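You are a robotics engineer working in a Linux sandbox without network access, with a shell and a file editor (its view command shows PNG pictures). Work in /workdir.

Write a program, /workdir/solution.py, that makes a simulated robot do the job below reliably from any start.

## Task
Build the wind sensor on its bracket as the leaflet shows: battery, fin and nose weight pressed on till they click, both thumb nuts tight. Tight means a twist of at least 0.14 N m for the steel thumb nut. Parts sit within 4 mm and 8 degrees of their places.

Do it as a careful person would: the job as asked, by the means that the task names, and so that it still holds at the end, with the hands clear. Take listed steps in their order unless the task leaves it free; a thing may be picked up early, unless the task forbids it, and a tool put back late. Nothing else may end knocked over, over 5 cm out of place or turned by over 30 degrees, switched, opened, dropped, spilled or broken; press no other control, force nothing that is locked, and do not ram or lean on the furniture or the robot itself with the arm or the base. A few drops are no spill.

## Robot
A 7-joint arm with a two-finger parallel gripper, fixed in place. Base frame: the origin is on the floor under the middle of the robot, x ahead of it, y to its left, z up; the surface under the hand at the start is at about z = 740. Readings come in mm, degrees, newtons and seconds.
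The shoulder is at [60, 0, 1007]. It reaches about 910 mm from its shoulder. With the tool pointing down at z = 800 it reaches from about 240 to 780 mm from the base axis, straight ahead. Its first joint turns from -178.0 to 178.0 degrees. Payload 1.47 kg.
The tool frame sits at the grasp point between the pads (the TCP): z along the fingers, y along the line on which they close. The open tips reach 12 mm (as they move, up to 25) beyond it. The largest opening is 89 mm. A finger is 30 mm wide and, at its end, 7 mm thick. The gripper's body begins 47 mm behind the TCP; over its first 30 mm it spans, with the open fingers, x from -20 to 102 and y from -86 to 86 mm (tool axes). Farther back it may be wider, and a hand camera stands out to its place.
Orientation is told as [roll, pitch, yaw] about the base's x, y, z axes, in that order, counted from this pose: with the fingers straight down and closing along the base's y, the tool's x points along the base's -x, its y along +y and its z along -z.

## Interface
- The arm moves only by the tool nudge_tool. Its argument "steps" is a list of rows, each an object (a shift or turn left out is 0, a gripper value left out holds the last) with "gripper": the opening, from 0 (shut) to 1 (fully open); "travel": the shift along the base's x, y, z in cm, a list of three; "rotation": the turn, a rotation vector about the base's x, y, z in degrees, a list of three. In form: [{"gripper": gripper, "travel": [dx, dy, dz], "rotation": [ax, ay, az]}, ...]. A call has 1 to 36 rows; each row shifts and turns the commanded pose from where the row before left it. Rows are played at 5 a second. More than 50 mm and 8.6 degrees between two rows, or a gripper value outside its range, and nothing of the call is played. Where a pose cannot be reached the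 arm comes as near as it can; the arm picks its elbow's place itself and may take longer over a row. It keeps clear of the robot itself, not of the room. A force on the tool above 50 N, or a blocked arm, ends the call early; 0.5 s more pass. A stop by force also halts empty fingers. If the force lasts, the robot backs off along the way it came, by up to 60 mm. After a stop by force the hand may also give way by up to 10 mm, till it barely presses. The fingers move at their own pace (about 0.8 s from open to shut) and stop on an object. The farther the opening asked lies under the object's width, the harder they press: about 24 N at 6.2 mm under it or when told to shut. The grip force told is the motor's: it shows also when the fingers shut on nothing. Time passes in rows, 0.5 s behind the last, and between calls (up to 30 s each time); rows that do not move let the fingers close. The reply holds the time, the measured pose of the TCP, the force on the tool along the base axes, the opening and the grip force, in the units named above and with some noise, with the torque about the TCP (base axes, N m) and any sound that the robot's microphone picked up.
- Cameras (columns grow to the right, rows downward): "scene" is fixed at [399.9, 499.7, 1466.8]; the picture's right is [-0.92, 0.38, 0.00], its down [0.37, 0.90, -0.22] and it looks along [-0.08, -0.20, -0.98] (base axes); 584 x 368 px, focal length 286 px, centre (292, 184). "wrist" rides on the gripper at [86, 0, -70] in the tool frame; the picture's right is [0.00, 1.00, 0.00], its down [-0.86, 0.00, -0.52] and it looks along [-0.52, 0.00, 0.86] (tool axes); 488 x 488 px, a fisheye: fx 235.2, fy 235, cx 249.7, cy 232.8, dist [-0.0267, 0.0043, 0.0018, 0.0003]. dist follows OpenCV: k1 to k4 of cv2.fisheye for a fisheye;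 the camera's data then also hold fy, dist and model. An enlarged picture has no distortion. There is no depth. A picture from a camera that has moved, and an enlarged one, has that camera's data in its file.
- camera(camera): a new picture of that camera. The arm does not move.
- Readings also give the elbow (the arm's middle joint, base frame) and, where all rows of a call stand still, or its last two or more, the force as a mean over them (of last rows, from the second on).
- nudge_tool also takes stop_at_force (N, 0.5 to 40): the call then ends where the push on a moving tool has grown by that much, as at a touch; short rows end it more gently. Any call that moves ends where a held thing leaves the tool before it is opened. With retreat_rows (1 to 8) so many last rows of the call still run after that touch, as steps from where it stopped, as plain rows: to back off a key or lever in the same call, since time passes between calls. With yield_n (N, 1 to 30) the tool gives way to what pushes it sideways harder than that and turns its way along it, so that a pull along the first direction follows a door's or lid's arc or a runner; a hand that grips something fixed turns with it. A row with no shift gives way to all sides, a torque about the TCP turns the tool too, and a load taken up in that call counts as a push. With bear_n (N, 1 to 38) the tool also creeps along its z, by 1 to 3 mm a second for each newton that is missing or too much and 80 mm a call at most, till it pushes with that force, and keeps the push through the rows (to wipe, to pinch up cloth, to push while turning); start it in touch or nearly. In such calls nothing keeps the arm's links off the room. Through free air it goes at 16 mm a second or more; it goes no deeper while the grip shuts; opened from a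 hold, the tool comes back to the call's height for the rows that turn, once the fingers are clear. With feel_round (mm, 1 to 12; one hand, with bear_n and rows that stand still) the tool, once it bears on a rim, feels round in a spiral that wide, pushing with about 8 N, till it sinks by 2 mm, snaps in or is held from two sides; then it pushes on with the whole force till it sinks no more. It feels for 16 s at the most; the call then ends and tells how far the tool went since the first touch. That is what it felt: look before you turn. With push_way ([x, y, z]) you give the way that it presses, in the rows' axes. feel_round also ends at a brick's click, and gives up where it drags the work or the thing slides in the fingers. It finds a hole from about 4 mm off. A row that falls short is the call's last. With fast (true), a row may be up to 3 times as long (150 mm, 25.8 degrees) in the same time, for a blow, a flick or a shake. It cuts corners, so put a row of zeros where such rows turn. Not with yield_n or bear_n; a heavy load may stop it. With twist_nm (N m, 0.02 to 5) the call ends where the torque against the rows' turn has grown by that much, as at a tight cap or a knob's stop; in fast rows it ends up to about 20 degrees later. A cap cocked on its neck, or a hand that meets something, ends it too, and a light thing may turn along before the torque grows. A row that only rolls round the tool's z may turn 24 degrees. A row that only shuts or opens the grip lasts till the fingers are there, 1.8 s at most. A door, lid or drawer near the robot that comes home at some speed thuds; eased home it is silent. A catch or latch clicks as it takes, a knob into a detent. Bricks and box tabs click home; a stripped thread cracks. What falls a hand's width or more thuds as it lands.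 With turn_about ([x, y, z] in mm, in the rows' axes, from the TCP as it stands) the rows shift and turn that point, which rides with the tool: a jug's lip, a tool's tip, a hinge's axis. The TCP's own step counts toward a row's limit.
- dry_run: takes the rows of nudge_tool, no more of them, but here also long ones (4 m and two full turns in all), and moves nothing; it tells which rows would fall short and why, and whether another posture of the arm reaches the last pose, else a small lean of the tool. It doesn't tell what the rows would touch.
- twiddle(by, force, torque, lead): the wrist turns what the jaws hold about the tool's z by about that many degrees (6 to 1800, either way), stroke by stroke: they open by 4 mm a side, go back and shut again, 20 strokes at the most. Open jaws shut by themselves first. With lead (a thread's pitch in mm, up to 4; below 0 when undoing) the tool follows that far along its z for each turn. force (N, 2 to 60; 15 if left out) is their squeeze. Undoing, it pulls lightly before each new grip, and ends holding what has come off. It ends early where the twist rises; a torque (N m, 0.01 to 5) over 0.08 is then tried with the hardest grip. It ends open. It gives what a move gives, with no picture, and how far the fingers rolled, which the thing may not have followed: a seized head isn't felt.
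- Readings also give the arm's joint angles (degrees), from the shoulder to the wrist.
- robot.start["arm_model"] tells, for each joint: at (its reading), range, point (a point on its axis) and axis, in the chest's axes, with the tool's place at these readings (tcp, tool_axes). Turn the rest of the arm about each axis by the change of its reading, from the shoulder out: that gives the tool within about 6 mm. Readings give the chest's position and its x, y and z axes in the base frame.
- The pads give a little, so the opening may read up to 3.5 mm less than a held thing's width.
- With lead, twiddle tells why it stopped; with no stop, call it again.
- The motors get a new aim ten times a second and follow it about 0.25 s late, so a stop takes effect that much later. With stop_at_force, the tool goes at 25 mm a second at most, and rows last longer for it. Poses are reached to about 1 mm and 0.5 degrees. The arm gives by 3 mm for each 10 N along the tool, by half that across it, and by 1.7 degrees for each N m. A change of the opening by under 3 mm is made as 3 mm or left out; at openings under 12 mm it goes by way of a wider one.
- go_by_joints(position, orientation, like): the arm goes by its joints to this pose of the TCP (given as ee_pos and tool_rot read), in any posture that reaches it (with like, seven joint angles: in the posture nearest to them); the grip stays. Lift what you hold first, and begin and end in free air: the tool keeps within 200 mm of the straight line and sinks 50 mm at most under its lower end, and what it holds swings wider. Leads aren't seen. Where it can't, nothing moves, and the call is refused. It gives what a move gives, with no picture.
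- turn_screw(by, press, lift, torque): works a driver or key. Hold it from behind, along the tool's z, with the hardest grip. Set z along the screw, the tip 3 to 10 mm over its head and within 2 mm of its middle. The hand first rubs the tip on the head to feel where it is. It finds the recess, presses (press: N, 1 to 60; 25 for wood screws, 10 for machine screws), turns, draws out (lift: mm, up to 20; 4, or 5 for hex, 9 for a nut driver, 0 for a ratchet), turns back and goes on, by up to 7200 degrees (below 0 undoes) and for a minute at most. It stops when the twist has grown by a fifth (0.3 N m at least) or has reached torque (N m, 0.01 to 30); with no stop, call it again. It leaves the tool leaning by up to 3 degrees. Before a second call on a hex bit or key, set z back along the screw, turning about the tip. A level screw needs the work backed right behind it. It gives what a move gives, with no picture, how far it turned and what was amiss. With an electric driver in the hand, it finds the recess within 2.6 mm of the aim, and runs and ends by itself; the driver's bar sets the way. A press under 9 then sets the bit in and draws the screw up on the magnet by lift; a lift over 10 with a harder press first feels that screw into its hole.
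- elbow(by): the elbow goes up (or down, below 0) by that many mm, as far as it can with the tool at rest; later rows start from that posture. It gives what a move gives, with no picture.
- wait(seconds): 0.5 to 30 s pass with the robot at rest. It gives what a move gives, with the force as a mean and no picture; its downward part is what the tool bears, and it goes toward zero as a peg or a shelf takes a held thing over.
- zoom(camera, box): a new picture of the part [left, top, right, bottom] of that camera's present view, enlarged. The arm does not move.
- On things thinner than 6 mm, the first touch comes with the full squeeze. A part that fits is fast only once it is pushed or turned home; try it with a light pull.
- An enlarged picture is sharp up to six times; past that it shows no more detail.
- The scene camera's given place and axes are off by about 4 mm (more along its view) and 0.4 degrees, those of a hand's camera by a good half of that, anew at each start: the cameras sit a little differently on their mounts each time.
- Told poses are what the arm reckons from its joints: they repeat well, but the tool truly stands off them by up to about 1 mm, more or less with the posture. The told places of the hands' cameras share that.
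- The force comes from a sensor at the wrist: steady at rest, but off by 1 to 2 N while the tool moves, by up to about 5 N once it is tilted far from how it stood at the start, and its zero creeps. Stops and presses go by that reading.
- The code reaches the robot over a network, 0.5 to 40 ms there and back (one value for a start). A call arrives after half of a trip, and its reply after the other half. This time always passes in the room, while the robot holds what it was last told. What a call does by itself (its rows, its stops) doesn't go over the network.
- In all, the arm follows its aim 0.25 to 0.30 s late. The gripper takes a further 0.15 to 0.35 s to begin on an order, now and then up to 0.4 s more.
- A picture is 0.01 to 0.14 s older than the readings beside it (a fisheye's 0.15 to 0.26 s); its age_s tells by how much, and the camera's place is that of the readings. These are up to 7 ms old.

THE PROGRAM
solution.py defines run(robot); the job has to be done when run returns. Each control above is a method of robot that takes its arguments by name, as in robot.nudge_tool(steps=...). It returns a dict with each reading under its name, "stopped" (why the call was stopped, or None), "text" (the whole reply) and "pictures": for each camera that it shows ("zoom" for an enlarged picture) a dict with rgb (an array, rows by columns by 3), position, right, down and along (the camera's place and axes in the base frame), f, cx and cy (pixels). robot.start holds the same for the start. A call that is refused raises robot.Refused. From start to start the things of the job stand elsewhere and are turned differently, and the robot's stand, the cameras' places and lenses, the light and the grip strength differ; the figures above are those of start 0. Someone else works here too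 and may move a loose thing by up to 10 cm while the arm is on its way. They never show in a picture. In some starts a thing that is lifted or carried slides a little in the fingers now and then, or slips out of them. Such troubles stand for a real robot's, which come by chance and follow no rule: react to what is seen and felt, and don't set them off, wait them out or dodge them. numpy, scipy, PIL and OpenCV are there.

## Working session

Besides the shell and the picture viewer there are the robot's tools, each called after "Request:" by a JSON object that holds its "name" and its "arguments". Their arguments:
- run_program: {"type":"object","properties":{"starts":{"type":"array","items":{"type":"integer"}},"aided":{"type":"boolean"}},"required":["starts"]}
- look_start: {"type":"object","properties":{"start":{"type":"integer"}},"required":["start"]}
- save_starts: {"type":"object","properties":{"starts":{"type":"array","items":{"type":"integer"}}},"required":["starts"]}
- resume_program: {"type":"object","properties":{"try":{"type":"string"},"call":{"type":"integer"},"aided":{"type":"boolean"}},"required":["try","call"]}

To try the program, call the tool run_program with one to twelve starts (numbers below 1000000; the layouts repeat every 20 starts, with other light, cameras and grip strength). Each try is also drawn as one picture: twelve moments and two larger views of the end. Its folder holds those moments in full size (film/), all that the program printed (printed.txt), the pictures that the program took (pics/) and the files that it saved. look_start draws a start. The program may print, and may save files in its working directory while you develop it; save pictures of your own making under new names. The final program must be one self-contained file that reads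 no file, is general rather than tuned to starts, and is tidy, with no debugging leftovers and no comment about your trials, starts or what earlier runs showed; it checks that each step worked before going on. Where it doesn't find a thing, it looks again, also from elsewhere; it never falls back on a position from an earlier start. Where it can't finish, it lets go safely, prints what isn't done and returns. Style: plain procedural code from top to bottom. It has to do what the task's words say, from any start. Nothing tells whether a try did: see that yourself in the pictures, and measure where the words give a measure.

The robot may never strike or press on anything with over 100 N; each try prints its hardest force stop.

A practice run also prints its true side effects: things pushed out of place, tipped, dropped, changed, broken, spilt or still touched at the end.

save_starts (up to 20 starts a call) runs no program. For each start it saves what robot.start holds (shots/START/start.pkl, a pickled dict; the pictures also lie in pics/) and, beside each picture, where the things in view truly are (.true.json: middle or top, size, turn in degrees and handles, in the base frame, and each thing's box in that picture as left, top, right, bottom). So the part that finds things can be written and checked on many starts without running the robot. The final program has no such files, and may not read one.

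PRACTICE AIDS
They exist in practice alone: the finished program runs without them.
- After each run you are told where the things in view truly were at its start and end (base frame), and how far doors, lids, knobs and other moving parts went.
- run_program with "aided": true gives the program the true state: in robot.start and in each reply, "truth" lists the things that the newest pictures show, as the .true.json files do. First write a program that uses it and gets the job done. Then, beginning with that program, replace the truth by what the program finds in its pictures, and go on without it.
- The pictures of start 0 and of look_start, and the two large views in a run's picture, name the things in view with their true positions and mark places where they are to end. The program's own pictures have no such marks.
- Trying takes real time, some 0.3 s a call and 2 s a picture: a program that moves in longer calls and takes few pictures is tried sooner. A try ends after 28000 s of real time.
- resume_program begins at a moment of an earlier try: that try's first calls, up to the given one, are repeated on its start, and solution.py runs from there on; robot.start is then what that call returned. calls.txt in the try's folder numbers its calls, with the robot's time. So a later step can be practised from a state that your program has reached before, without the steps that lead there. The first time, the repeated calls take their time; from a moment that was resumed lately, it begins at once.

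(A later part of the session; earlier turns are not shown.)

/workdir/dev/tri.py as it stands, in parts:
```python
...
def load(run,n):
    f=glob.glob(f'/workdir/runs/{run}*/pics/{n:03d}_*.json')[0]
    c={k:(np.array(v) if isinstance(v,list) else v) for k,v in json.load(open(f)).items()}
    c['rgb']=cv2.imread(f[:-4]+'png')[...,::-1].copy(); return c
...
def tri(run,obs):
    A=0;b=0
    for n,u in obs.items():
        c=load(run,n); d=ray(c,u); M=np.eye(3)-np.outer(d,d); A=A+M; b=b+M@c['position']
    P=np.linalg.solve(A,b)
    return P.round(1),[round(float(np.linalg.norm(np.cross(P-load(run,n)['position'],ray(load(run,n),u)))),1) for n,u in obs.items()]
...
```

View /workdir/pics/m1.png

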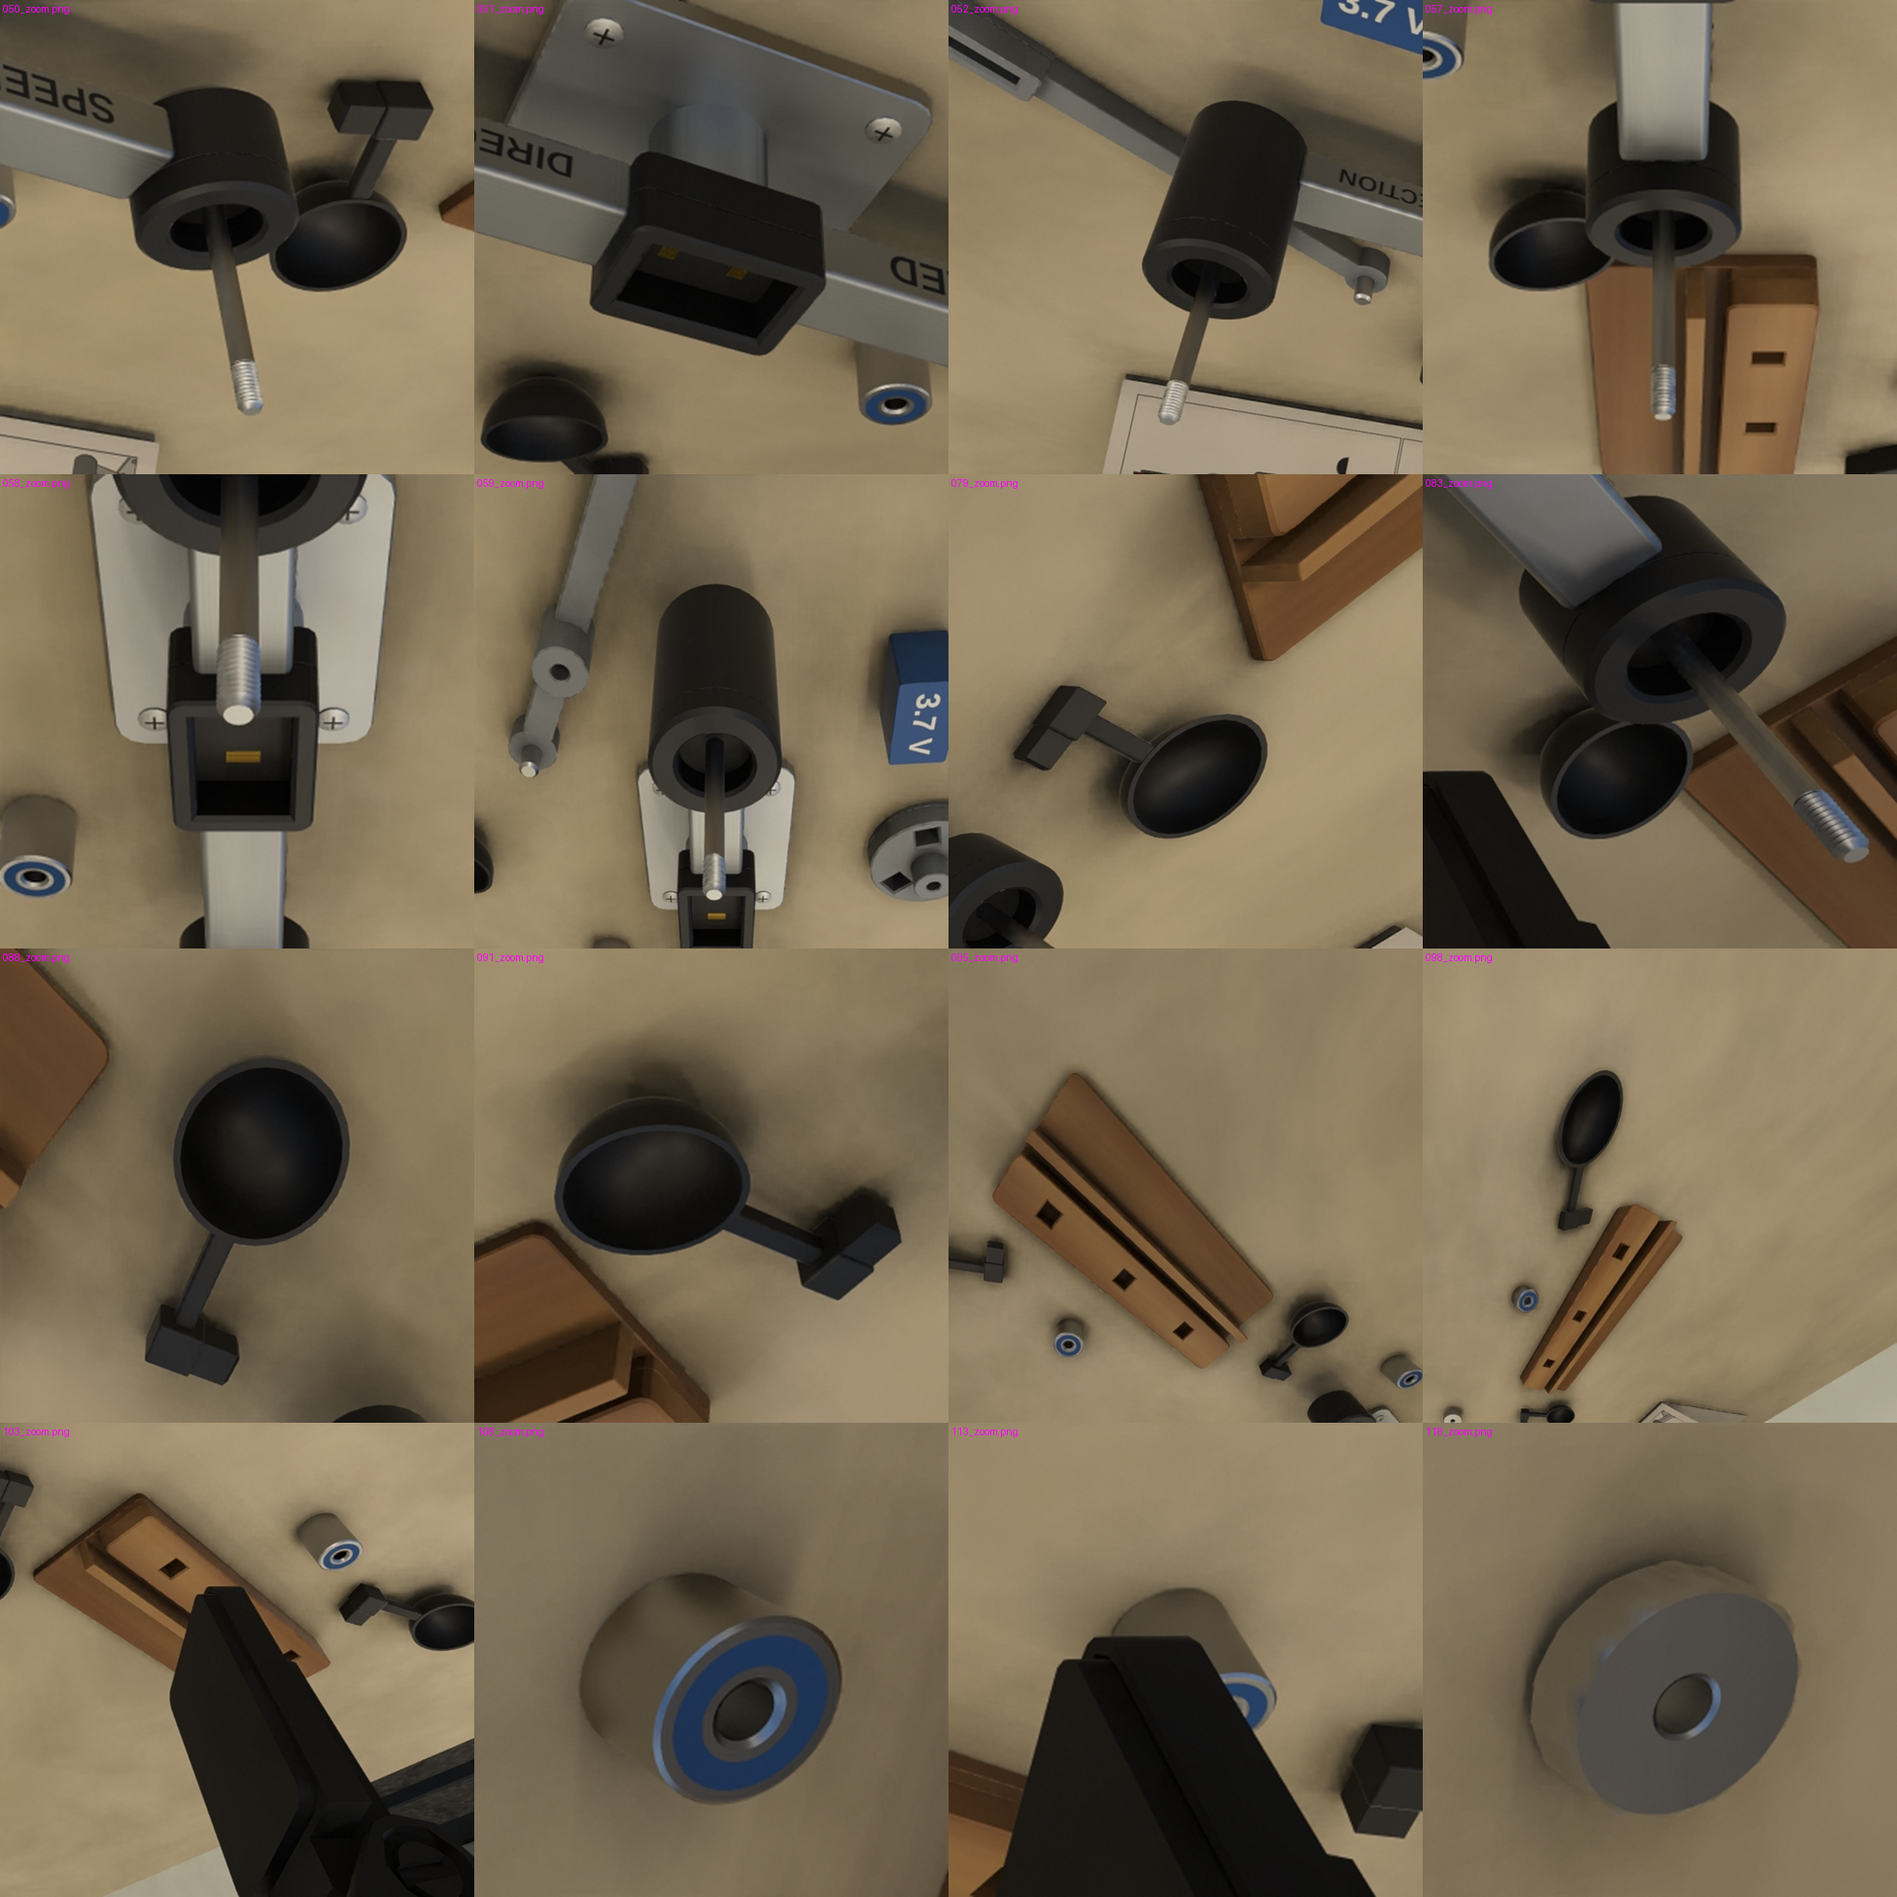

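```bash
cd /workdir; cat > dev/a_geom.py <<'E'
"""Builds the wind sensor on its bracket, step by step as the leaflet shows.

Lengths are in mm and angles in degrees. A pose is a 4 x 4 matrix in the base frame.
Things are found by fitting edge models to the hand camera's pictures; every part is
measured again in the hand before it is fitted, and checked once it is in place.
"""
import itertools
from types import SimpleNamespace

import cv2
import numpy as np
from scipy import ndimage
from scipy.spatial.transform import Rotation

TABLE = 740.0
UP = np.array([0.0, 0.0, 1.0])


# ---------------------------------------------------------------- poses

def shift(x=0.0, y=0.0, z=0.0):
    T = np.eye(4)
    T[:3, 3] = x, y, z
    return T


def turn(x=0.0, y=0.0, z=0.0):
    """The pose that turns by this rotation vector."""
    T = np.eye(4)
    T[:3, :3] = Rotation.from_rotvec([x, y, z], degrees=True).as_matrix()
    return T


def nudged(T, v):
    """T shifted by v[:3] and turned by v[3:], both in its own axes."""
    return T @ shift(*v[:3]) @ turn(*v[3:])


def inverse(T):
    return np.linalg.inv(T)


def apply(T, points):
    return np.asarray(points, float) @ T[:3, :3].T + T[:3, 3]


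def rotvec(R):
    return Rotation.from_matrix(R[:3, :3]).as_rotvec(degrees=True)


def offset(A, B):
    """How B stands to A: shift and turn in A's axes."""
    D = inverse(A) @ B
    return np.r_[D[:3, 3], rotvec(D)]


def norm(v):
    return np.linalg.norm(v, axis=-1)


def unit(v):
    v = np.asarray(v, float)
    return v / (norm(v)[..., None] + 1e-12)


def wrap(angle, period=360.0):
    return (angle + period / 2) % period - period / 2


def heading(v):
    return np.degrees(np.arctan2(v[1], v[0]))


def yaw_of(T):
    return heading(T[:3, 0])


def lean_of(T):
    return np.degrees(np.arccos(np.clip(T[2, 2], -1, 1)))


def upright(point, yaw=0.0):
    return shift(*point) @ turn(z=yaw)


# ---------------------------------------------------------------- solids and edges

def box(x0, x1, y0, y1, z0, z1):
    """A solid is a box, cut down to a cylinder or a ball where round_in marks axes."""
    return SimpleNamespace(lo=np.array([x0, y0, z0], float), hi=np.array([x1, y1, z1], float),
                           centre=np.zeros(3), round_in=np.zeros(3), radius=0.0)


def cylinder(radius, z0, z1, x=0.0):
    solid = box(x - radius, x + radius, -radius, radius, z0, z1)
    solid.centre, solid.round_in, solid.radius = np.array([x, 0.0, 0.0]), np.array([1.0, 1, 0]), radius
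    return solid


def depth_in(solids, points):
    """How deep the points lie inside the solids (negative: their distance from them)."""
    best = np.full(points.shape[:-1], -np.inf)
    for s in solids:
        out = np.maximum(s.lo - points, points - s.hi)
        if s.radius:
            radial = norm((points - s.centre) * s.round_in) - s.radius
            out[..., 0] = radial
            if not s.round_in[2]:
                out[..., 1] = radial.clip(max=0)
        best = np.maximum(best, -norm(out.clip(min=0)) - out.max(-1).clip(max=0))
    return best


def hidden_by(solids, points, eye, slack=0.35):
    """Which points the solids hide from the eye."""
    ray = eye - points
    length = norm(ray)
    ray = unit(ray) + 1e-9
    hidden = np.zeros(len(points), bool)
    for s in solids:
        a, b = (s.lo + slack - points) / ray, (s.hi - slack - points) / ray
        near, far = np.minimum(a, b).max(1), np.maximum(a, b).min(1)
        if s.radius:
            p, d = (points - s.centre) * s.round_in, ray * s.round_in
            dd, pd = (d * d).sum(1), (p * d).sum(1)
            root = np.sqrt((pd ** 2 - dd * ((p * p).sum(1) - (s.radius - slack) ** 2)).clip(min=0))
            near, far = np.maximum(near, (-pd - root) / dd), np.minimum(far, (-pd + root) / dd)
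        hidden |= (far > near.clip(min=0) + 1e-6) & (near < length)
    return hidden


def line(a, b, step=1.5):
    """An edge is rows of a point and its tangent."""
    a, b = np.array(a, float), np.array(b, float)
    n = max(2, int(norm(b - a) / step))
    along = (np.arange(n)[:, None] + 0.5) / n
    return np.c_[a + (b - a) * along, np.tile(unit(b - a), (n, 1))]


def outline(corners, trim=0.0, step=1.5):
    corners = np.array(corners, float)
    pairs = zip(corners, np.roll(corners, -1, 0))
    return np.vstack([line(a + unit(b - a) * trim, b - unit(b - a) * trim, step) for a, b in pairs])


def rectangle(x0, x1, y0, y1, z, trim=0.5, step=1.5):
    return outline([(x0, y0, z), (x1, y0, z), (x1, y1, z), (x0, y1, z)], trim, step)


def uprights(x0, x1, y0, y1, z0, z1, step=1.5):
    return np.vstack([line((x, y, z0), (x, y, z1), step) for x in (x0, x1) for y in (y0, y1)])


def box_edges(x0, x1, y0, y1, z0, z1, trim=1.0, step=1.5):
    return np.vstack([rectangle(x0, x1, y0, y1, z0, trim, step), rectangle(x0, x1, y0, y1, z1, trim, step),
                      uprights(x0, x1, y0, y1, z0 + trim, z1 - trim, step)])


def circle(radius, z, x=0.0, y=0.0):
    a = np.linspace(0, 2 * np.pi, int(12 + 3.2 * radius), endpoint=False)
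    return np.c_[x + radius * np.cos(a), y + radius * np.sin(a), z + 0 * a, -np.sin(a), np.cos(a), 0 * a]


def moved_edge(T, edge):
    return np.c_[apply(T, edge[:, :3]), edge[:, 3:] @ T[:3, :3].T]


def silhouette(solid, eye):
    """The edge along which a round solid turns away from the eye."""
    to_eye = (eye - solid.centre) * solid.round_in
    ratio = min(solid.radius / (norm(to_eye) + 1e-9), 1.0)
    facing, spread = unit(to_eye), np.sqrt(1 - ratio ** 2)
    if solid.round_in[2]:
        u = unit(np.cross(facing, [1.0, 0.01, 0.02]))
        ring = np.eye(4)
        ring[:3] = np.c_[u, np.cross(facing, u), facing, solid.centre + facing * solid.radius * ratio]
        edge = moved_edge(ring, circle(solid.radius * spread, 0))
        return edge[((edge[:, :3] > solid.lo) & (edge[:, :3] < solid.hi - [0, 1, 0])).all(1)]
    feet = [solid.centre + solid.radius * (facing * ratio + side * spread * np.cross(UP, facing)) for side in (-1, 1)]
    return np.vstack([line(f + UP * (solid.lo[2] + 1), f + UP * (solid.hi[2] - 1.5)) for f in feet])
E
cat > dev/c_fit.py <<'E'
from b_models import *
# ---------------------------------------------------------------- fitting models to pictures

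def project(view, points):
    """Pixel places of points of the base frame."""
    p = (np.asarray(points, float) - view.pose[:3, 3]) @ view.pose[:3, :3]
    if view.fisheye is None:
        return view.middle + view.f * p[..., :2] / p[..., 2:].clip(min=1.0)
    r = norm(p[..., :2]) + 1e-9
    a = np.arctan2(r, p[..., 2])
    bent = a * (1 + sum(k * a ** (2 * i + 2) for i, k in enumerate(view.fisheye)))
    return view.middle + view.f * p[..., :2] * (bent / r)[..., None]


def inside(view, pixels, margin=2.0):
    rows, columns = view.rgb.shape[:2]
    return ((pixels > margin) & (pixels < np.array([columns, rows]) - 1 - margin)).all(-1)


def sample(image, pixels):
    flat = pixels.reshape(-1, 2).astype(np.float32)
    padded = np.zeros((-(-len(flat) // 512) * 512 + 512, 2), np.float32)
    padded[:len(flat)] = flat
    values = cv2.remap(image, padded.reshape(-1, 512, 2), None, cv2.INTER_LINEAR, borderMode=cv2.BORDER_REPLICATE)
    return values.reshape(len(padded), -1)[:len(flat)].reshape(*pixels.shape[:-1], -1)


def make_view(picture, mount=np.eye(4), blockers=()):
    """A picture with its camera; blockers are (solids, pose) of the hand as it stood."""
    told = np.eye(4)
    told[:3, :3] = Rotation.from_matrix(np.c_[picture["right"], picture["down"], picture["along"]]).as_matrix()
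    told[:3, 3] = picture["position"]
    rgb = np.asarray(picture["rgb"], np.float32)
    return SimpleNamespace(rgb=rgb, tone=np.sqrt(cv2.GaussianBlur(rgb, (0, 0), 0.8) + 6), told=told,
                           pose=told @ mount, f=picture["f"], middle=np.array([picture["cx"], picture["cy"]]) - 0.5,
                           fisheye=picture["dist"] if picture.get("model") == "fisheye" else None,
                           blockers=list(blockers))


def seen(view, points, others=()):
    """Which points of the base frame are in the picture and not behind the hand or the others."""
    eye = view.pose[:3, 3]
    ok = inside(view, project(view, points)) & ((points - eye) @ view.pose[:3, 2] > 10)
    for solids, T in list(others) + view.blockers:
        back = inverse(T)
        ok[ok] = ~hidden_by(solids, apply(back, points[ok]), apply(back, eye), slack=-0.3)
    return ok


def visible_edges(model, T, view, others=()):
    eye = apply(inverse(T), view.pose[:3, 3])
    edges = np.vstack(model.edges + [silhouette(s, eye) for s in model.rounds])
    edges = edges[~hidden_by(model.solids, edges[:, :3], eye)]
    edges = edges[norm(np.cross(edges[:, 3:], unit(eye - edges[:, :3]))) > 0.15]
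    return edges[seen(view, apply(T, edges[:, :3]), others)]


def edge_normals(view, T, edges):
    """Pixel places, unit normals and pixels per mm of model edges."""
    points = apply(T, edges[:, :3])
    pixels = project(view, points)
    tangent = unit(project(view, apply(T, edges[:, :3] + 0.2 * edges[:, 3:])) - pixels)
    away = points - view.pose[:3, 3]
    scale = view.f / (away @ view.pose[:3, 2] if view.fisheye is None else norm(away))
    return pixels, tangent @ [[0, 1], [-1, 0]], scale


def edge_matches(model, T, view, reach, others=()):
    """For each visible edge point, the three strongest steps of colour across it within reach."""
    edges = visible_edges(model, T, view, others)
    if len(edges) < 4:
        return None
    pixels, normal, scale = edge_normals(view, T, edges)
    half = int(max(3, reach * np.median(scale))) + 2
    across = np.arange(-half, half + 1.0)
    spots = pixels[:, None] + across[:, None] * normal[:, None]
    side = (normal @ [[0, 1], [-1, 0]])[:, None] * np.clip(0.5 * np.median(scale), 0.7, 2.5)
    profile = sum(sample(view.tone, spots + k * side) for k in (-1, -0.5, 0, 0.5, 1)) / 5
    slope = norm(profile[:, 2:] - profile[:, :-2]) * inside(view, spots[:, 1:-1], 1)
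    a, b, c = slope[:, :-2], slope[:, 1:-1], slope[:, 2:]
    peaks = np.where((b >= a) & (b > c), b, 0)
    place = across[2:-2] + (0.5 * (a - c) / (a - 2 * b + c - 1e-6)).clip(-0.5, 0.5)
    best = np.argsort(-peaks, 1)[:, :3]
    strength = np.take_along_axis(peaks, best, 1)
    return SimpleNamespace(view=view, points=edges[:, :3], normal=normal, scale=scale,
                           targets=(pixels * normal).sum(1)[:, None] + np.take_along_axis(place, best, 1),
                           strength=(strength - 0.12).clip(min=0) / (strength + 0.35))


def edge_errors(match, T, camera=None):
    """Distances in mm from the model's edge points to their candidate steps."""
    view = match.view if camera is None else SimpleNamespace(**{**vars(match.view), "pose": camera})
    across = (project(view, apply(T, match.points)) * match.normal).sum(1)
    return (match.targets - across[:, None]) / match.scale[:, None]


def settle(errors, strength, spread, start, width):
    """Robust least squares: errors(v) gives candidates' errors, spread is each parameter's prior."""
    v, free = start.copy(), np.flatnonzero(spread > 0)
    base = errors(start)
    slopes = np.stack([(base - errors(start + 0.01 * np.eye(len(v))[i]))[:, 0] / 0.01 for i in free], 1)
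    rows = np.arange(len(base))
    for narrow in (1.0, 1.0, 0.8, 0.6, 0.5, 0.5):
        error = base - (slopes @ (v - start)[free])[:, None]
        weight = strength / (1 + (error / (width * narrow)) ** 2) ** 2
        pick = weight.argmax(1)
        error, weight = error[rows, pick], weight[rows, pick] / (0.25 + 0.5 * width) ** 2
        normal = (slopes * weight[:, None]).T @ slopes + np.diag(spread[free] ** -2.0)
        v[free] += np.linalg.solve(normal, slopes.T @ (weight * error) - v[free] / spread[free] ** 2)
    return v


def fit(model, guess, views, spread, reach=3.0, others=()):
    """The pose near the guess at which the model's edges lie on the pictures' edges.

    spread tells how far each shift and turn, in the model's own axes, may be off. Also gives
    the share of the visible edges that found support.
    """
    spread, v, support = np.array(spread, float), np.zeros(6), 0.0
    for width in (reach, reach * 0.6, max(0.8, reach * 0.3), 0.7, 0.5):
        T = nudged(guess, v)
        matches = [m for m in (edge_matches(model, T, view, 1.5 * width, others) for view in views) if m]
        if not matches:
            return guess, 0.0
        strength = np.vstack([m.strength for m in matches])
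        errors = lambda u: np.vstack([edge_errors(m, nudged(guess, u)) for m in matches])
        v = settle(errors, strength, spread, v, width)
        blur = np.concatenate([np.maximum(0.45, 0.8 / m.scale) for m in matches])[:, None]
        support = ((abs(errors(v)) < blur) * (strength / 0.3).clip(max=1)).max(1).mean()
    return nudged(guess, v), support


def calibrate(model, guess, views, others=()):
    """How the camera sits on its mount, and the pose of a fixed thing seen from several sides."""
    spread, v = np.array([3, 3, 3, 0.4, 0.4, 0.4, 5, 5, 0.02, 0, 0, 2]), np.zeros(12)
    for width in (4.0, 3.0, 2.0, 1.2, 0.8, 0.6, 0.5):
        for view in views:
            view.pose = nudged(view.told, v[:6])
        matches = [m for m in (edge_matches(model, nudged(guess, v[6:]), view, 1.5 * width, others)
                               for view in views) if m]
        errors = lambda u: np.vstack([edge_errors(m, nudged(guess, u[6:]), nudged(m.view.told, u[:6]))
                                      for m in matches])
        v = settle(errors, np.vstack([m.strength for m in matches]), spread, v, width)
    for view in views:
        view.pose = nudged(view.told, v[:6])
    return nudged(np.eye(4), v[:6]), nudged(guess, v[6:])
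E
cat > dev/b_models.py <<'E'
from a_geom import *
def thing(solids, edges, rounds=(), **more):
    return SimpleNamespace(solids=list(solids), edges=list(edges), rounds=list(rounds), **more)
POSTS=[cylinder(19,22,54,-120),cylinder(19,22,90,120)]
SPINDLES=[cylinder(3,54,106,-120),cylinder(3,90,142,120)]
BRACKET=thing([box(-45,45,-35,35,0,5),cylinder(14,5,22),box(-102,-23,-10,10,22,42),box(23,102,-10,10,22,42),box(-23,23,-16,16,22,44),
   box(-23,23,-16,-11.5,44,56),box(-23,23,11.5,16,44,56),box(-23,-18.5,-16,16,44,56),box(18.5,23,-16,16,44,56)]+POSTS+SPINDLES,
   [rectangle(-11.5,-6.5,-5,5,44.2,step=.7),rectangle(6.5,11.5,-5,5,44.2,step=.7),circle(2,106,-120),circle(2,142,120)],POSTS+SPINDLES)
E
cat > dev/dv.py <<'E'
import sys; sys.path.insert(0,'/workdir/dev')
from c_fit import *
import tri,glob,pickle
np.set_printoptions(suppress=True,precision=2,linewidth=170)
def views(run,mount=np.eye(4)):
    out={}
    for f in sorted(glob.glob(f'/workdir/runs/{run}*/pics/*zoom.json')):
        n=int(f.split('/')[-1][:3]); out[n]=make_view(tri.load(run,n),mount); out[n].n=n
    return out
def overlay(view,items,gamma=.7,up=1,others=()):
    im=(255*(view.rgb/255)**gamma).astype(np.uint8); im=cv2.resize(im,None,fx=up,fy=up,interpolation=cv2.INTER_CUBIC)
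    for m,T in items:
        e=visible_edges(m,T,view,others)
        for u in project(view,apply(T,e[:,:3])): cv2.circle(im,tuple((((u+.5)*up-.5)*16).astype(int)),14,(0,255,0),-1,cv2.LINE_AA,4)
    cv2.putText(im,str(getattr(view,'n','')),(3,14),0,.5,(255,0,255))
    return im
def ortho(view,T,xr,yr,s,gamma=.6,grid=5):
    X,Y=np.meshgrid(np.arange(*xr,1/s),np.arange(yr[1],yr[0],-1/s))
    im=sample(view.rgb,project(view,apply(T,np.stack([X,Y,0*X],-1))))
    im=(255*(im/255)**gamma).astype(np.uint8); g=im.copy()
    for x in range(int(np.ceil(xr[0]/grid))*grid,int(xr[1])+1,grid):
        u=int(round((x-xr[0])*s)); cv2.line(g,(u,0),(u,9999),(0,255,0) if x==0 else (255,255,0))
        if x%(2*grid)==0: cv2.putText(im,str(x),(u+1,10),0,.35,(255,0,255)); cv2.putText(g,str(x),(u+1,10),0,.35,(255,0,255))
    for y in range(int(np.ceil(yr[0]/grid))*grid,int(yr[1])+1,grid):
        u=int(round((yr[1]-y)*s)); cv2.line(g,(0,u),(9999,u),(0,255,0) if y==0 else (255,255,0))
        if y%(2*grid)==0: cv2.putText(im,str(y),(0,u-1),0,.35,(255,0,255)); cv2.putText(g,str(y),(0,u-1),0,.35,(255,0,255))
    return cv2.addWeighted(im,.7,g,.3,0)
def sheet(ims,cols,name):
    h=max(i.shape[0] for i in ims); w=max(i.shape[1] for i in ims)
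    W=np.zeros((h*(-(-len(ims)//cols)),w*cols,3),np.uint8)
    for k,i in enumerate(ims): W[k//cols*h:k//cols*h+i.shape[0],k%cols*w:k%cols*w+i.shape[1]]=i
    cv2.imwrite(f'/workdir/pics/{name}.png',W[...,::-1])
def per_edge(model,T,vs,width=.8):
    "offset (dx,dy,dz,grow) per edge curve"
    for k,e in enumerate(model.edges+model.rounds):
        rnd=k>=len(model.edges)
        m1=thing(model.solids,[] if rnd else [e],[e] if rnd else [])
        ms=[m for m in (edge_matches(m1,T,v,width*1.5) for v in vs) if m]
        if not ms: print(k,'unseen'); continue
        c=e.centre if rnd else e[:,:3].mean(0); ext=np.ones(3)*e.radius if rnd else np.maximum(abs(e[:,:3]-c).max(0),1e-3)
        P=[m.points.copy() for m in ms]
        def errors(u):
            o=[]
            for m,p in zip(ms,P):
                m.points=p+u[:3]+(p-c)/ext*u[3:]*(ext>.1)*(e.round_in if rnd else 1); o.append(edge_errors(m,T))
            return np.vstack(o)
        st=np.vstack([m.strength for m in ms]); v=np.zeros(6)
        for w in (width,.5,.3): v=settle(errors,st,np.ones(6),v,w)
        er=errors(v); sup=((abs(er)<.3)*(st>.1)).max(1).mean()
        print(k,'round' if rnd else 'edge','c',c,'half',ext,'shift',v[:3],'grow',v[3:],'n',len(st),'sup %.2f'%sup)
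E
cat > dev/t1.py <<'E'
from dv import *
import time
V=views('006'); vs=[v for n,v in V.items() if n<75]
t=time.time(); mount,B=calibrate(BRACKET,upright((530,347.3,740),-44.6),vs); print(time.time()-t)
print(offset(np.eye(4),mount),B[:3,3],yaw_of(B))
per_edge(BRACKET,B,vs)
pickle.dump((mount,B),open('cal0.pkl','wb'))
for i in range(0,44,4):
    T,s=fit(BRACKET,B,vs[i+1:i+4],[3,3,3,.3,.3,.3],1.5); print(vs[i].n,offset(B,T),s)
sheet([overlay(v,[(BRACKET,B)]) for v in vs[:8]],4,'m1')
E
cd dev; python3 t1.py
```

```text
0.6464154720306396
[ 1.08 -3.75  0.75 -0.65 -0.13 -0.  ] [530.55 347.6  740.  ] -44.849676796819786
0 edge c [-9.  -0.  44.2] half [2.5 5.  0. ] shift [-0.09  0.01  0.21] grow [-0.16 -0.76  0.  ] n 744 sup 0.70
1 edge c [ 9.  -0.  44.2] half [2.5 5.  0. ] shift [-0.14  0.08  0.4 ] grow [-0.2  -0.75  0.  ] n 642 sup 0.72
2 edge c [-120.   -0.  106.] half [2.   1.97 0.  ] shift [-0.04 -0.13 -0.28] grow [ 0.05 -0.02  0.  ] n 396 sup 0.47
3 edge c [120.  -0. 142.] half [2.   1.97 0.  ] shift [-0.52  0.42  0.06] grow [-0.08 -0.18  0.  ] n 414 sup 0.34
4 round c [-120.    0.    0.] half [19. 19. 19.] shift [-0.38 -0.32  0.  ] grow [-0.15  0.54  0.  ] n 664 sup 0.44
5 round c [120.   0.   0.] half [19. 19. 19.] shift [-0.04  0.1   0.01] grow [0.13 0.6  0.  ] n 1622 sup 0.46
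6 round c [-120.    0.    0.] half [3. 3. 3.] shift [ 0.11  0.06 -0.  ] grow [-0.15 -0.09  0.  ] n 1320 sup 0.60
7 round c [120.   0.   0.] half [3. 3. 3.] shift [0.02 0.01 0.  ] grow [-0.05 -0.18  0.  ] n 1384 sup 0.62
3 [-0.45 -0.51 -0.79 -0.2   0.28 -0.01] 0.5975296
10 [-0.38 -0.74 -0.03 -0.31  0.07  0.06] 0.683079
16 [-0.22  0.77 -0.68  0.38 -0.01  0.22] 0.68859756
23 [-0.63  0.59 -0.42  0.16  0.05  0.37] 0.7219465
29 [ 0.25  0.41  2.2   0.1  -0.12 -0.06] 0.7067774
36 [0.15 1.12 2.12 0.37 0.16 0.17] 0.7175274
42 [-0.46 -0.53 -0.77 -0.16  0.18 -0.24] 0.71649706
49 [ 0.8  -0.53 -0.16  0.13  0.1  -0.18] 0.66172636
56 [ 6.65 -0.36  5.15 -0.04 -0.29  0.05] 0.7958198
64 [-0.04  0.62 -0.22  0.23  0.13  0.06] 0.692516
70 [ 0.42  0.07 -0.45  0.19 -0.02  0.01] 0.6119447
```

View /workdir/pics/m1.png

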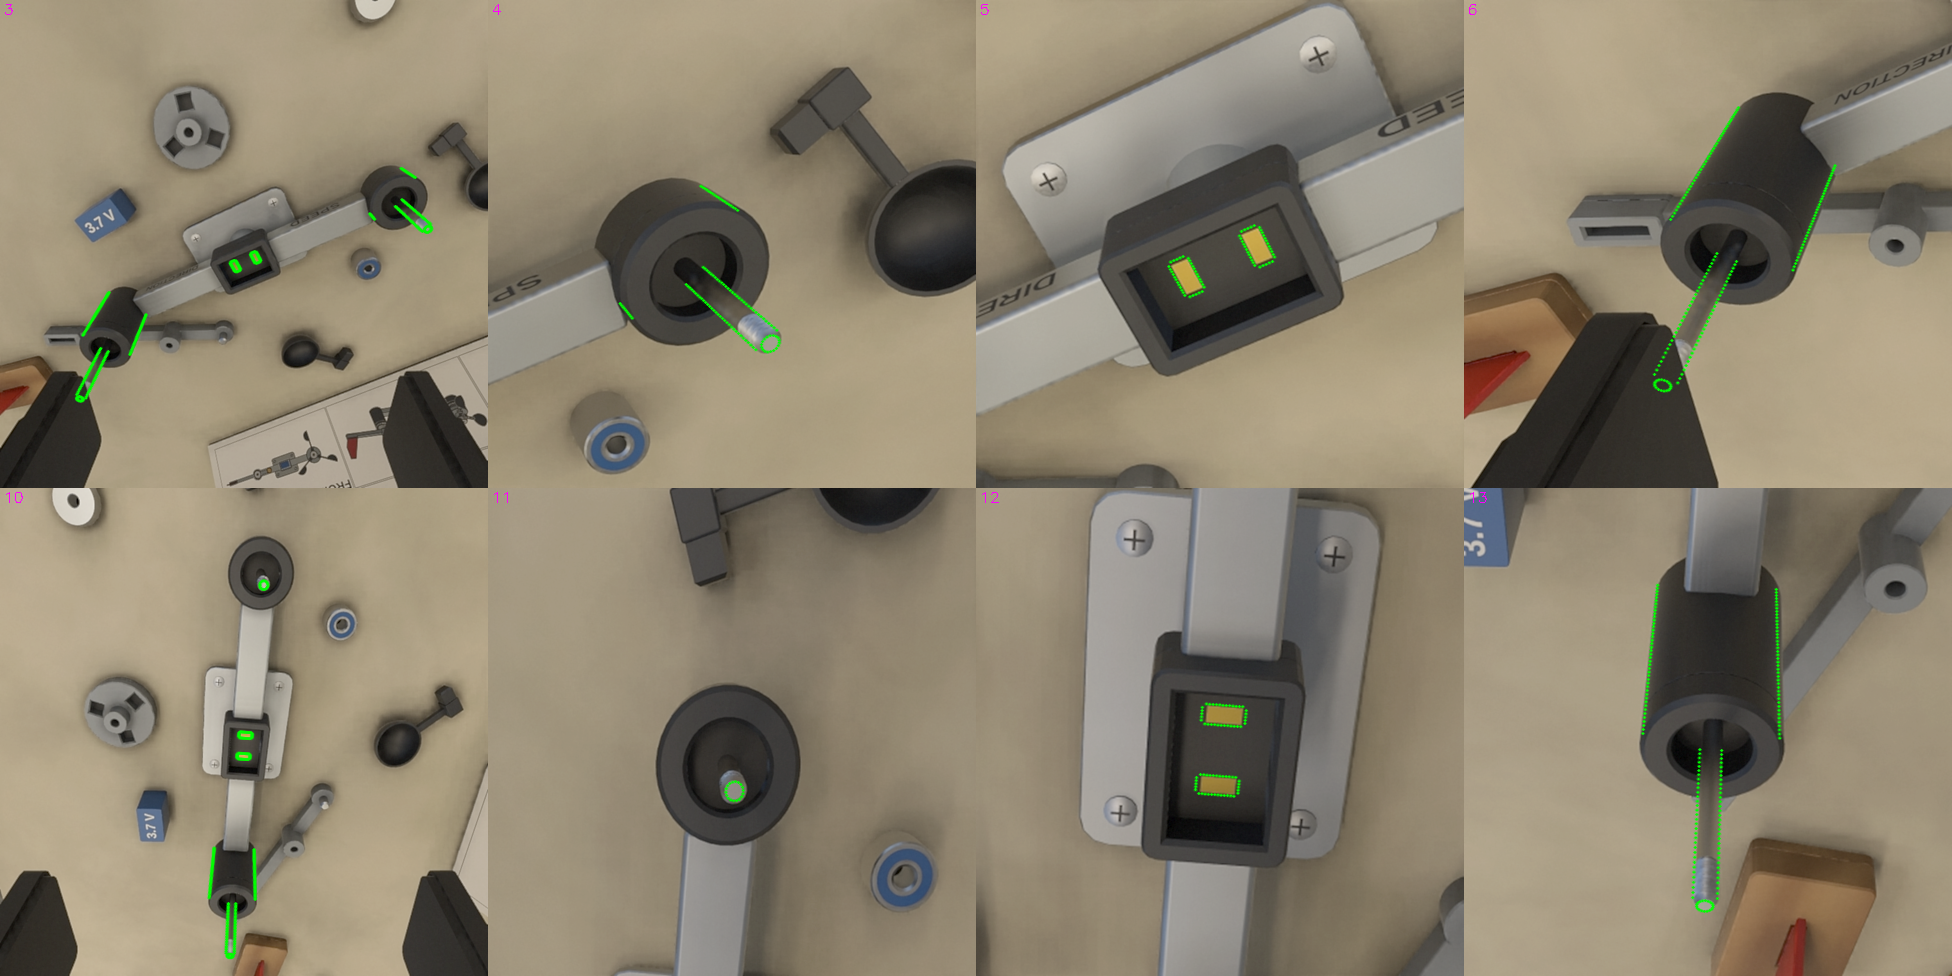

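```bash
cd /workdir/dev; cat > t2.py <<'E'
from dv import *
mount,B=pickle.load(open('cal0.pkl','rb')); V=views('006',mount)
def loc(n): return fit(BRACKET,B,[V[n]],[1,1,0,0,0,0],1.5)[0]
ims=[ortho(V[12],loc(12)@shift(z=56),(-30,30),(-30,30),8),ortho(V[5],loc(5)@shift(z=56),(-30,30),(-30,30),8),ortho(V[11],loc(11)@shift(-120,0,54),(-30,30),(-30,30),8),ortho(V[13],loc(13)@shift(120,0,90),(-30,30),(-30,30),8),
 ortho(V[12],loc(12)@shift(z=5),(-60,60),(-60,60),4),ortho(V[5],loc(5)@shift(z=5),(-60,60),(-60,60),4),ortho(V[50],loc(50)@shift(-120,0,0)@turn(z=25)@turn(x=90),(-50,50),(10,110),4.8),ortho(V[52],loc(52)@shift(120,0,0)@turn(z=25)@turn(x=90),(-70,70),(10,150),3.4)]
sheet(ims,4,'m1')
E
python3 t2.py
```

```text
(no output)
```

View /workdir/pics/m1.png

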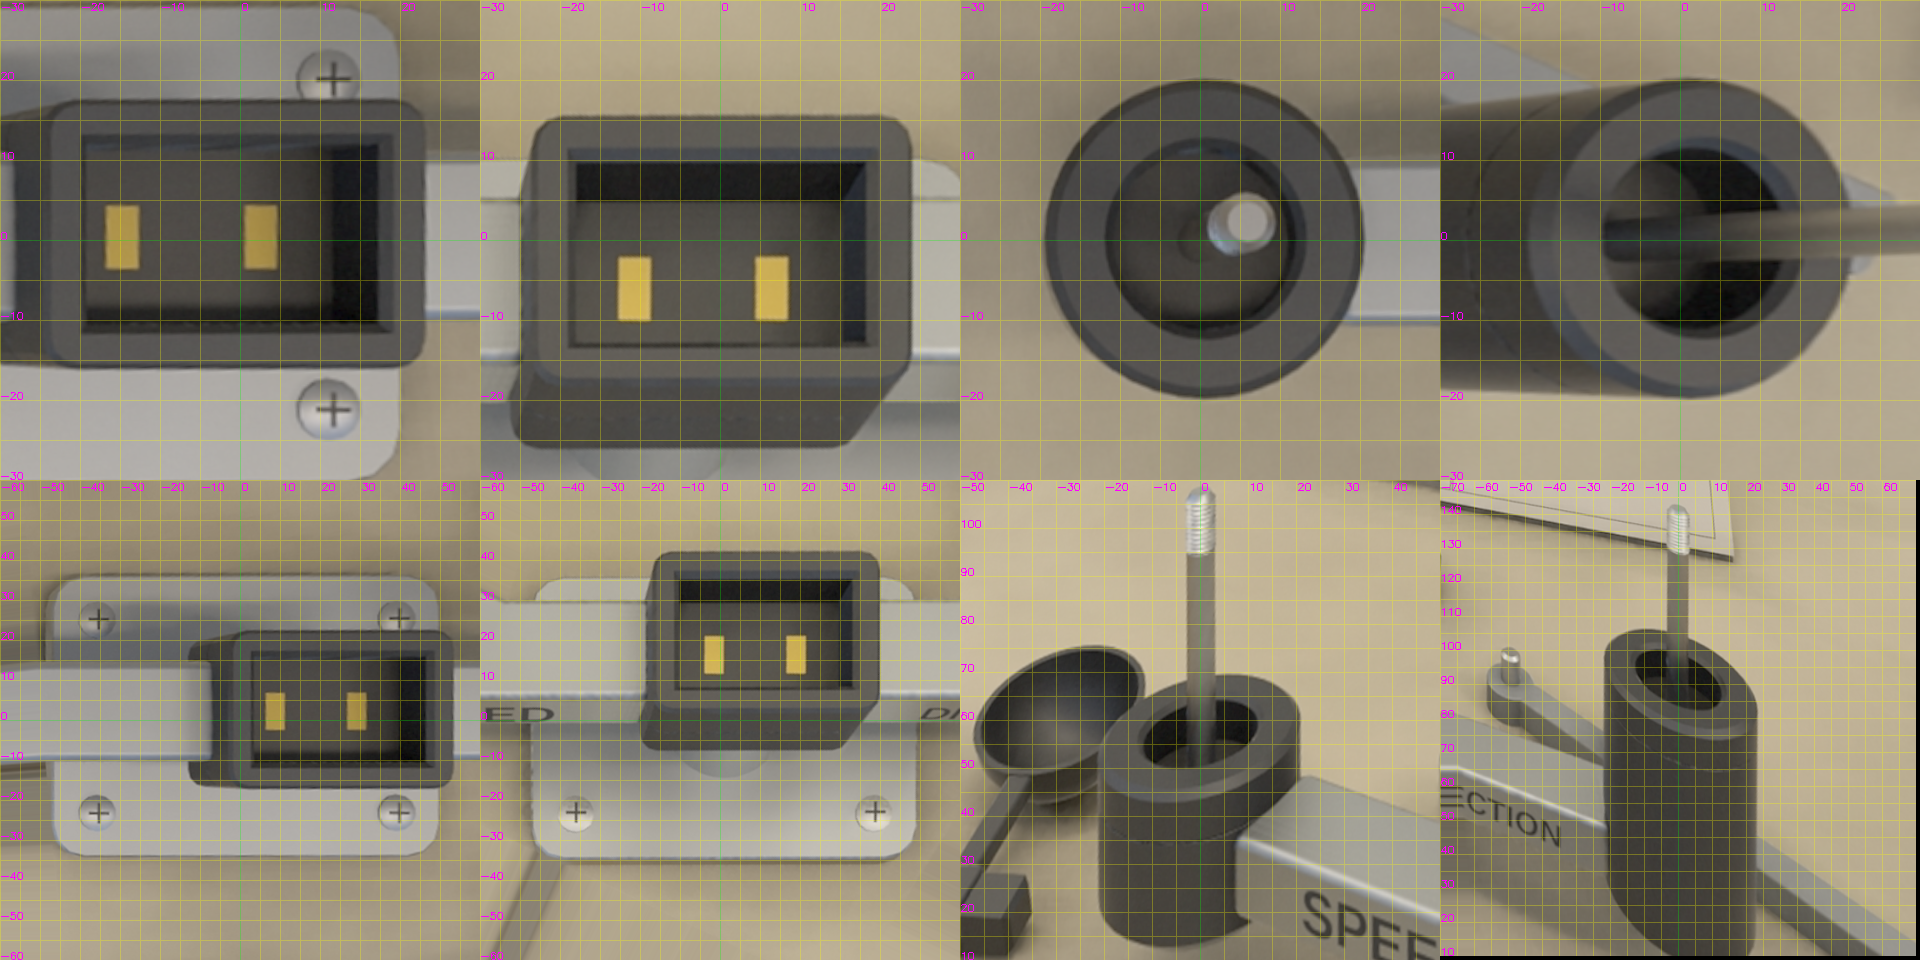

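```bash
cd /workdir/dev; cat > b_models.py <<'E'
from a_geom import *
def thing(solids, edges, rounds=(), **more):
    return SimpleNamespace(solids=list(solids), edges=list(edges), rounds=list(rounds), **more)
POSTS=[cylinder(19,20,42,-120),cylinder(20,42,53.5,-120),cylinder(19,20,78,120),cylinder(20,78,89.5,120)]
SPINDLES=[cylinder(2.9,54,105.5,-120),cylinder(2.9,90,141.5,120)]
BRACKET=thing([box(-48,48,-35,35,0,5),cylinder(14,5,22),box(-102,-23,-10,10,22,42),box(23,102,-10,10,22,42),box(-23,23,-16,16,22,44),
   box(-23,23,-16,-11.5,44,55.5),box(-23,23,11.5,16,44,55.5),box(-23,-18.5,-16,16,44,55.5),box(18.5,23,-16,16,44,55.5)]+POSTS+SPINDLES,
   [rectangle(-11,-7,-4,4,44.4,step=.7),rectangle(7,11,-4,4,44.4,step=.7),circle(2,106,-120),circle(2,142,120),circle(12.5,54,-120),circle(12.5,90,120),circle(19.7,53.7,-120),circle(19.7,89.7,120),
   rectangle(-19.5,19.5,-12.5,12.5,56),rectangle(-23.3,23.3,-16.3,16.3,55.7,4),rectangle(-48,48,-35,35,5,9,3),circle(19,20,-120),circle(19,20,120)],POSTS+SPINDLES)
E
cat > t1.py <<'E'
from dv import *
V=views('006'); vs=[v for n,v in V.items() if n<75]
mount,B=calibrate(BRACKET,upright((530,347.3,740),-44.6),vs)
print(offset(np.eye(4),mount),B[:3,3],yaw_of(B))
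pickle.dump((mount,B),open('cal0.pkl','wb'))
for i in range(0,44,4):
    T,s=fit(BRACKET,B,vs[i:i+4],[2,2,2,.5,.5,.5],1.5); print(vs[i].n,offset(B,T),s,[offset(vs[i].told,v.told)[:3].round(1).tolist() for v in vs[i+1:i+4]])
    for v in vs[i:i+4]: v.pose=B@inverse(T)@v.pose
per_edge(BRACKET,B,vs)
E
python3 t1.py
```

```text
[ 1.94 -2.04  0.56 -0.29 -0.23 -0.37] [530.6  347.67 740.  ] -44.45456644055255
3 [-0.1  -0.74  0.46 -0.5  -0.06 -0.06] 0.6432997 [[0.0, 0.0, -0.0], [0.0, 0.0, -0.0], [0.0, 0.0, -0.0]]
10 [ 0.41  0.16 -0.64 -0.08 -0.4  -0.08] 0.71884644 [[0.0, 0.0, -0.0], [-0.0, 0.1, -0.1], [-0.0, 0.1, -0.1]]
16 [-0.09 -0.92  0.05 -0.48 -0.05  0.11] 0.67975444 [[-0.0, 0.0, 0.0], [-0.0, 0.0, 0.0], [-0.0, 0.0, 0.0]]
23 [-0.33  0.69  0.84  0.3   0.08  0.15] 0.65194577 [[0.0, -0.0, 0.0], [0.0, -0.0, 0.0], [0.0, -0.0, 0.0]]
29 [ 0.12 -0.51  0.37 -0.68 -0.18  0.07] 0.67047554 [[-0.0, -0.0, 0.0], [-0.0, -0.0, 0.0], [-0.0, -0.0, 0.0]]
36 [-1.2   0.27  0.14  0.14  0.52  0.03] 0.6999666 [[0.0, 0.0, 0.0], [0.0, 0.0, 0.0], [0.0, 0.0, 0.0]]
42 [-0.12 -0.69  0.72 -0.34 -0.06 -0.18] 0.6052437 [[-0.0, -0.0, 0.0], [-0.0, -0.1, -0.1], [-0.0, -0.1, -0.1]]
49 [ 0.29  0.26 -0.65 -0.23  0.18  0.21] 0.54018706 [[0.0, 0.0, 0.0], [0.0, 0.0, 0.0], [0.0, 0.0, 0.0]]
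56 [ 1.02 -0.06 -0.13  0.34 -0.41 -0.22] 0.6058252 [[0.0, 0.0, 0.0], [0.0, 0.0, 0.0], [0.0, 0.0, 0.0]]
64 [ 0.23 -0.74  0.43 -0.44 -0.15  0.01] 0.7082899 [[0.0, 0.0, -0.0], [0.0, 0.0, -0.0], [0.0, 0.0, -0.0]]
70 [-0.22 -0.61  1.08 -0.08  0.32 -0.21] 0.70646673 [[-0.0, 0.0, 0.0], [-0.0, 0.0, 0.0], [-0.0, 0.0, 0.0]]
0 edge c [-9.   0.  44.4] half [2. 4. 0.] shift [-0.05 -0.02 -0.4 ] grow [0.18 0.21 0.  ] n 616 sup 0.66
1 edge c [ 9.   0.  44.4] half [2. 4. 0.] shift [ 0.07  0.07 -0.97] grow [0.21 0.36 0.  ] n 532 sup 0.66
2 edge c [-120.   -0.  106.] half [2.   1.97 0.  ] shift [ 0.07 -0.04 -0.03] grow [-0.02 -0.01  0.  ] n 396 sup 0.66
3 edge c [120.  -0. 142.] half [2.   1.97 0.  ] shift [-0.21  0.15 -0.52] grow [ 0.11 -0.12  0.  ] n 414 sup 0.44
4 edge c [-120.   -0.   54.] half [12.5 12.5  0. ] shift [-0.03 -0.08  0.08] grow [ 0.01 -0.15  0.  ] n 1070 sup 0.35
5 edge c [120.  -0.  90.] half [12.5 12.5  0. ] shift [ 0.02 -0.05  1.24] grow [-0.11 -0.13  0.  ] n 1090 sup 0.53
6 edge c [-120.     0.    53.7] half [19.7 19.7  0. ] shift [0.04 0.11 0.82] grow [0.36 0.28 0.  ] n 1582 sup 0.52
7 edge c [120.    0.   89.7] half [19.7 19.7  0. ] shift [-0.1   0.03  0.02] grow [0.07 0.15 0.  ] n 1612 sup 0.69
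8 edge c [ 0. -0. 56.] half [19.5 12.5  0. ] shift [-0.02  0.01 -0.38] grow [-0.04  0.    0.  ] n 1851 sup 0.57
9 edge c [-0.   0.  55.7] half [23.3 16.3  0. ] shift [0.08 0.05 0.03] grow [0.07 0.03 0.  ] n 1851 sup 0.67
10 edge c [ 0. -0.  5.] half [48. 35.  0.] shift [0.23 0.05 0.57] grow [-0.15 -0.15  0.  ] n 1301 sup 0.61
11 edge c [-120.    0.   20.] half [19. 19.  0.] shift [-0.44 -0.41  0.06] grow [0.83 0.29 0.  ] n 492 sup 0.28
12 edge c [120.   0.  20.] half [19. 19.  0.] shift [-0.25  0.07  0.43] grow [ 0.24 -0.39  0.  ] n 548 sup 0.22
13 round c [-120.    0.    0.] half [19. 19. 19.] shift [ 0.    0.17 -0.  ] grow [0.01 0.72 0.  ] n 248 sup 0.50
14 round c [-120.    0.    0.] half [20. 20. 20.] shift [ 0.06  0.23 -0.  ] grow [-0.02 -0.17  0.  ] n 240 sup 0.66
15 round c [120.   0.   0.] half [19. 19. 19.] shift [-0.12 -0.01  0.  ] grow [0.38 0.82 0.  ] n 1230 sup 0.52
16 round c [120.   0.   0.] half [20. 20. 20.] shift [-0.16 -0.    0.  ] grow [-0.38 -0.2   0.  ] n 240 sup 0.76
17 round c [-120.    0.    0.] half [2.9 2.9 2.9] shift [ 0.03 -0.   -0.  ] grow [-0.01 -0.01  0.  ] n 1280 sup 0.73
18 round c [120.   0.   0.] half [2.9 2.9 2.9] shift [-0.01  0.   -0.  ] grow [-0.06 -0.08  0.  ] n 1342 sup 0.76
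```

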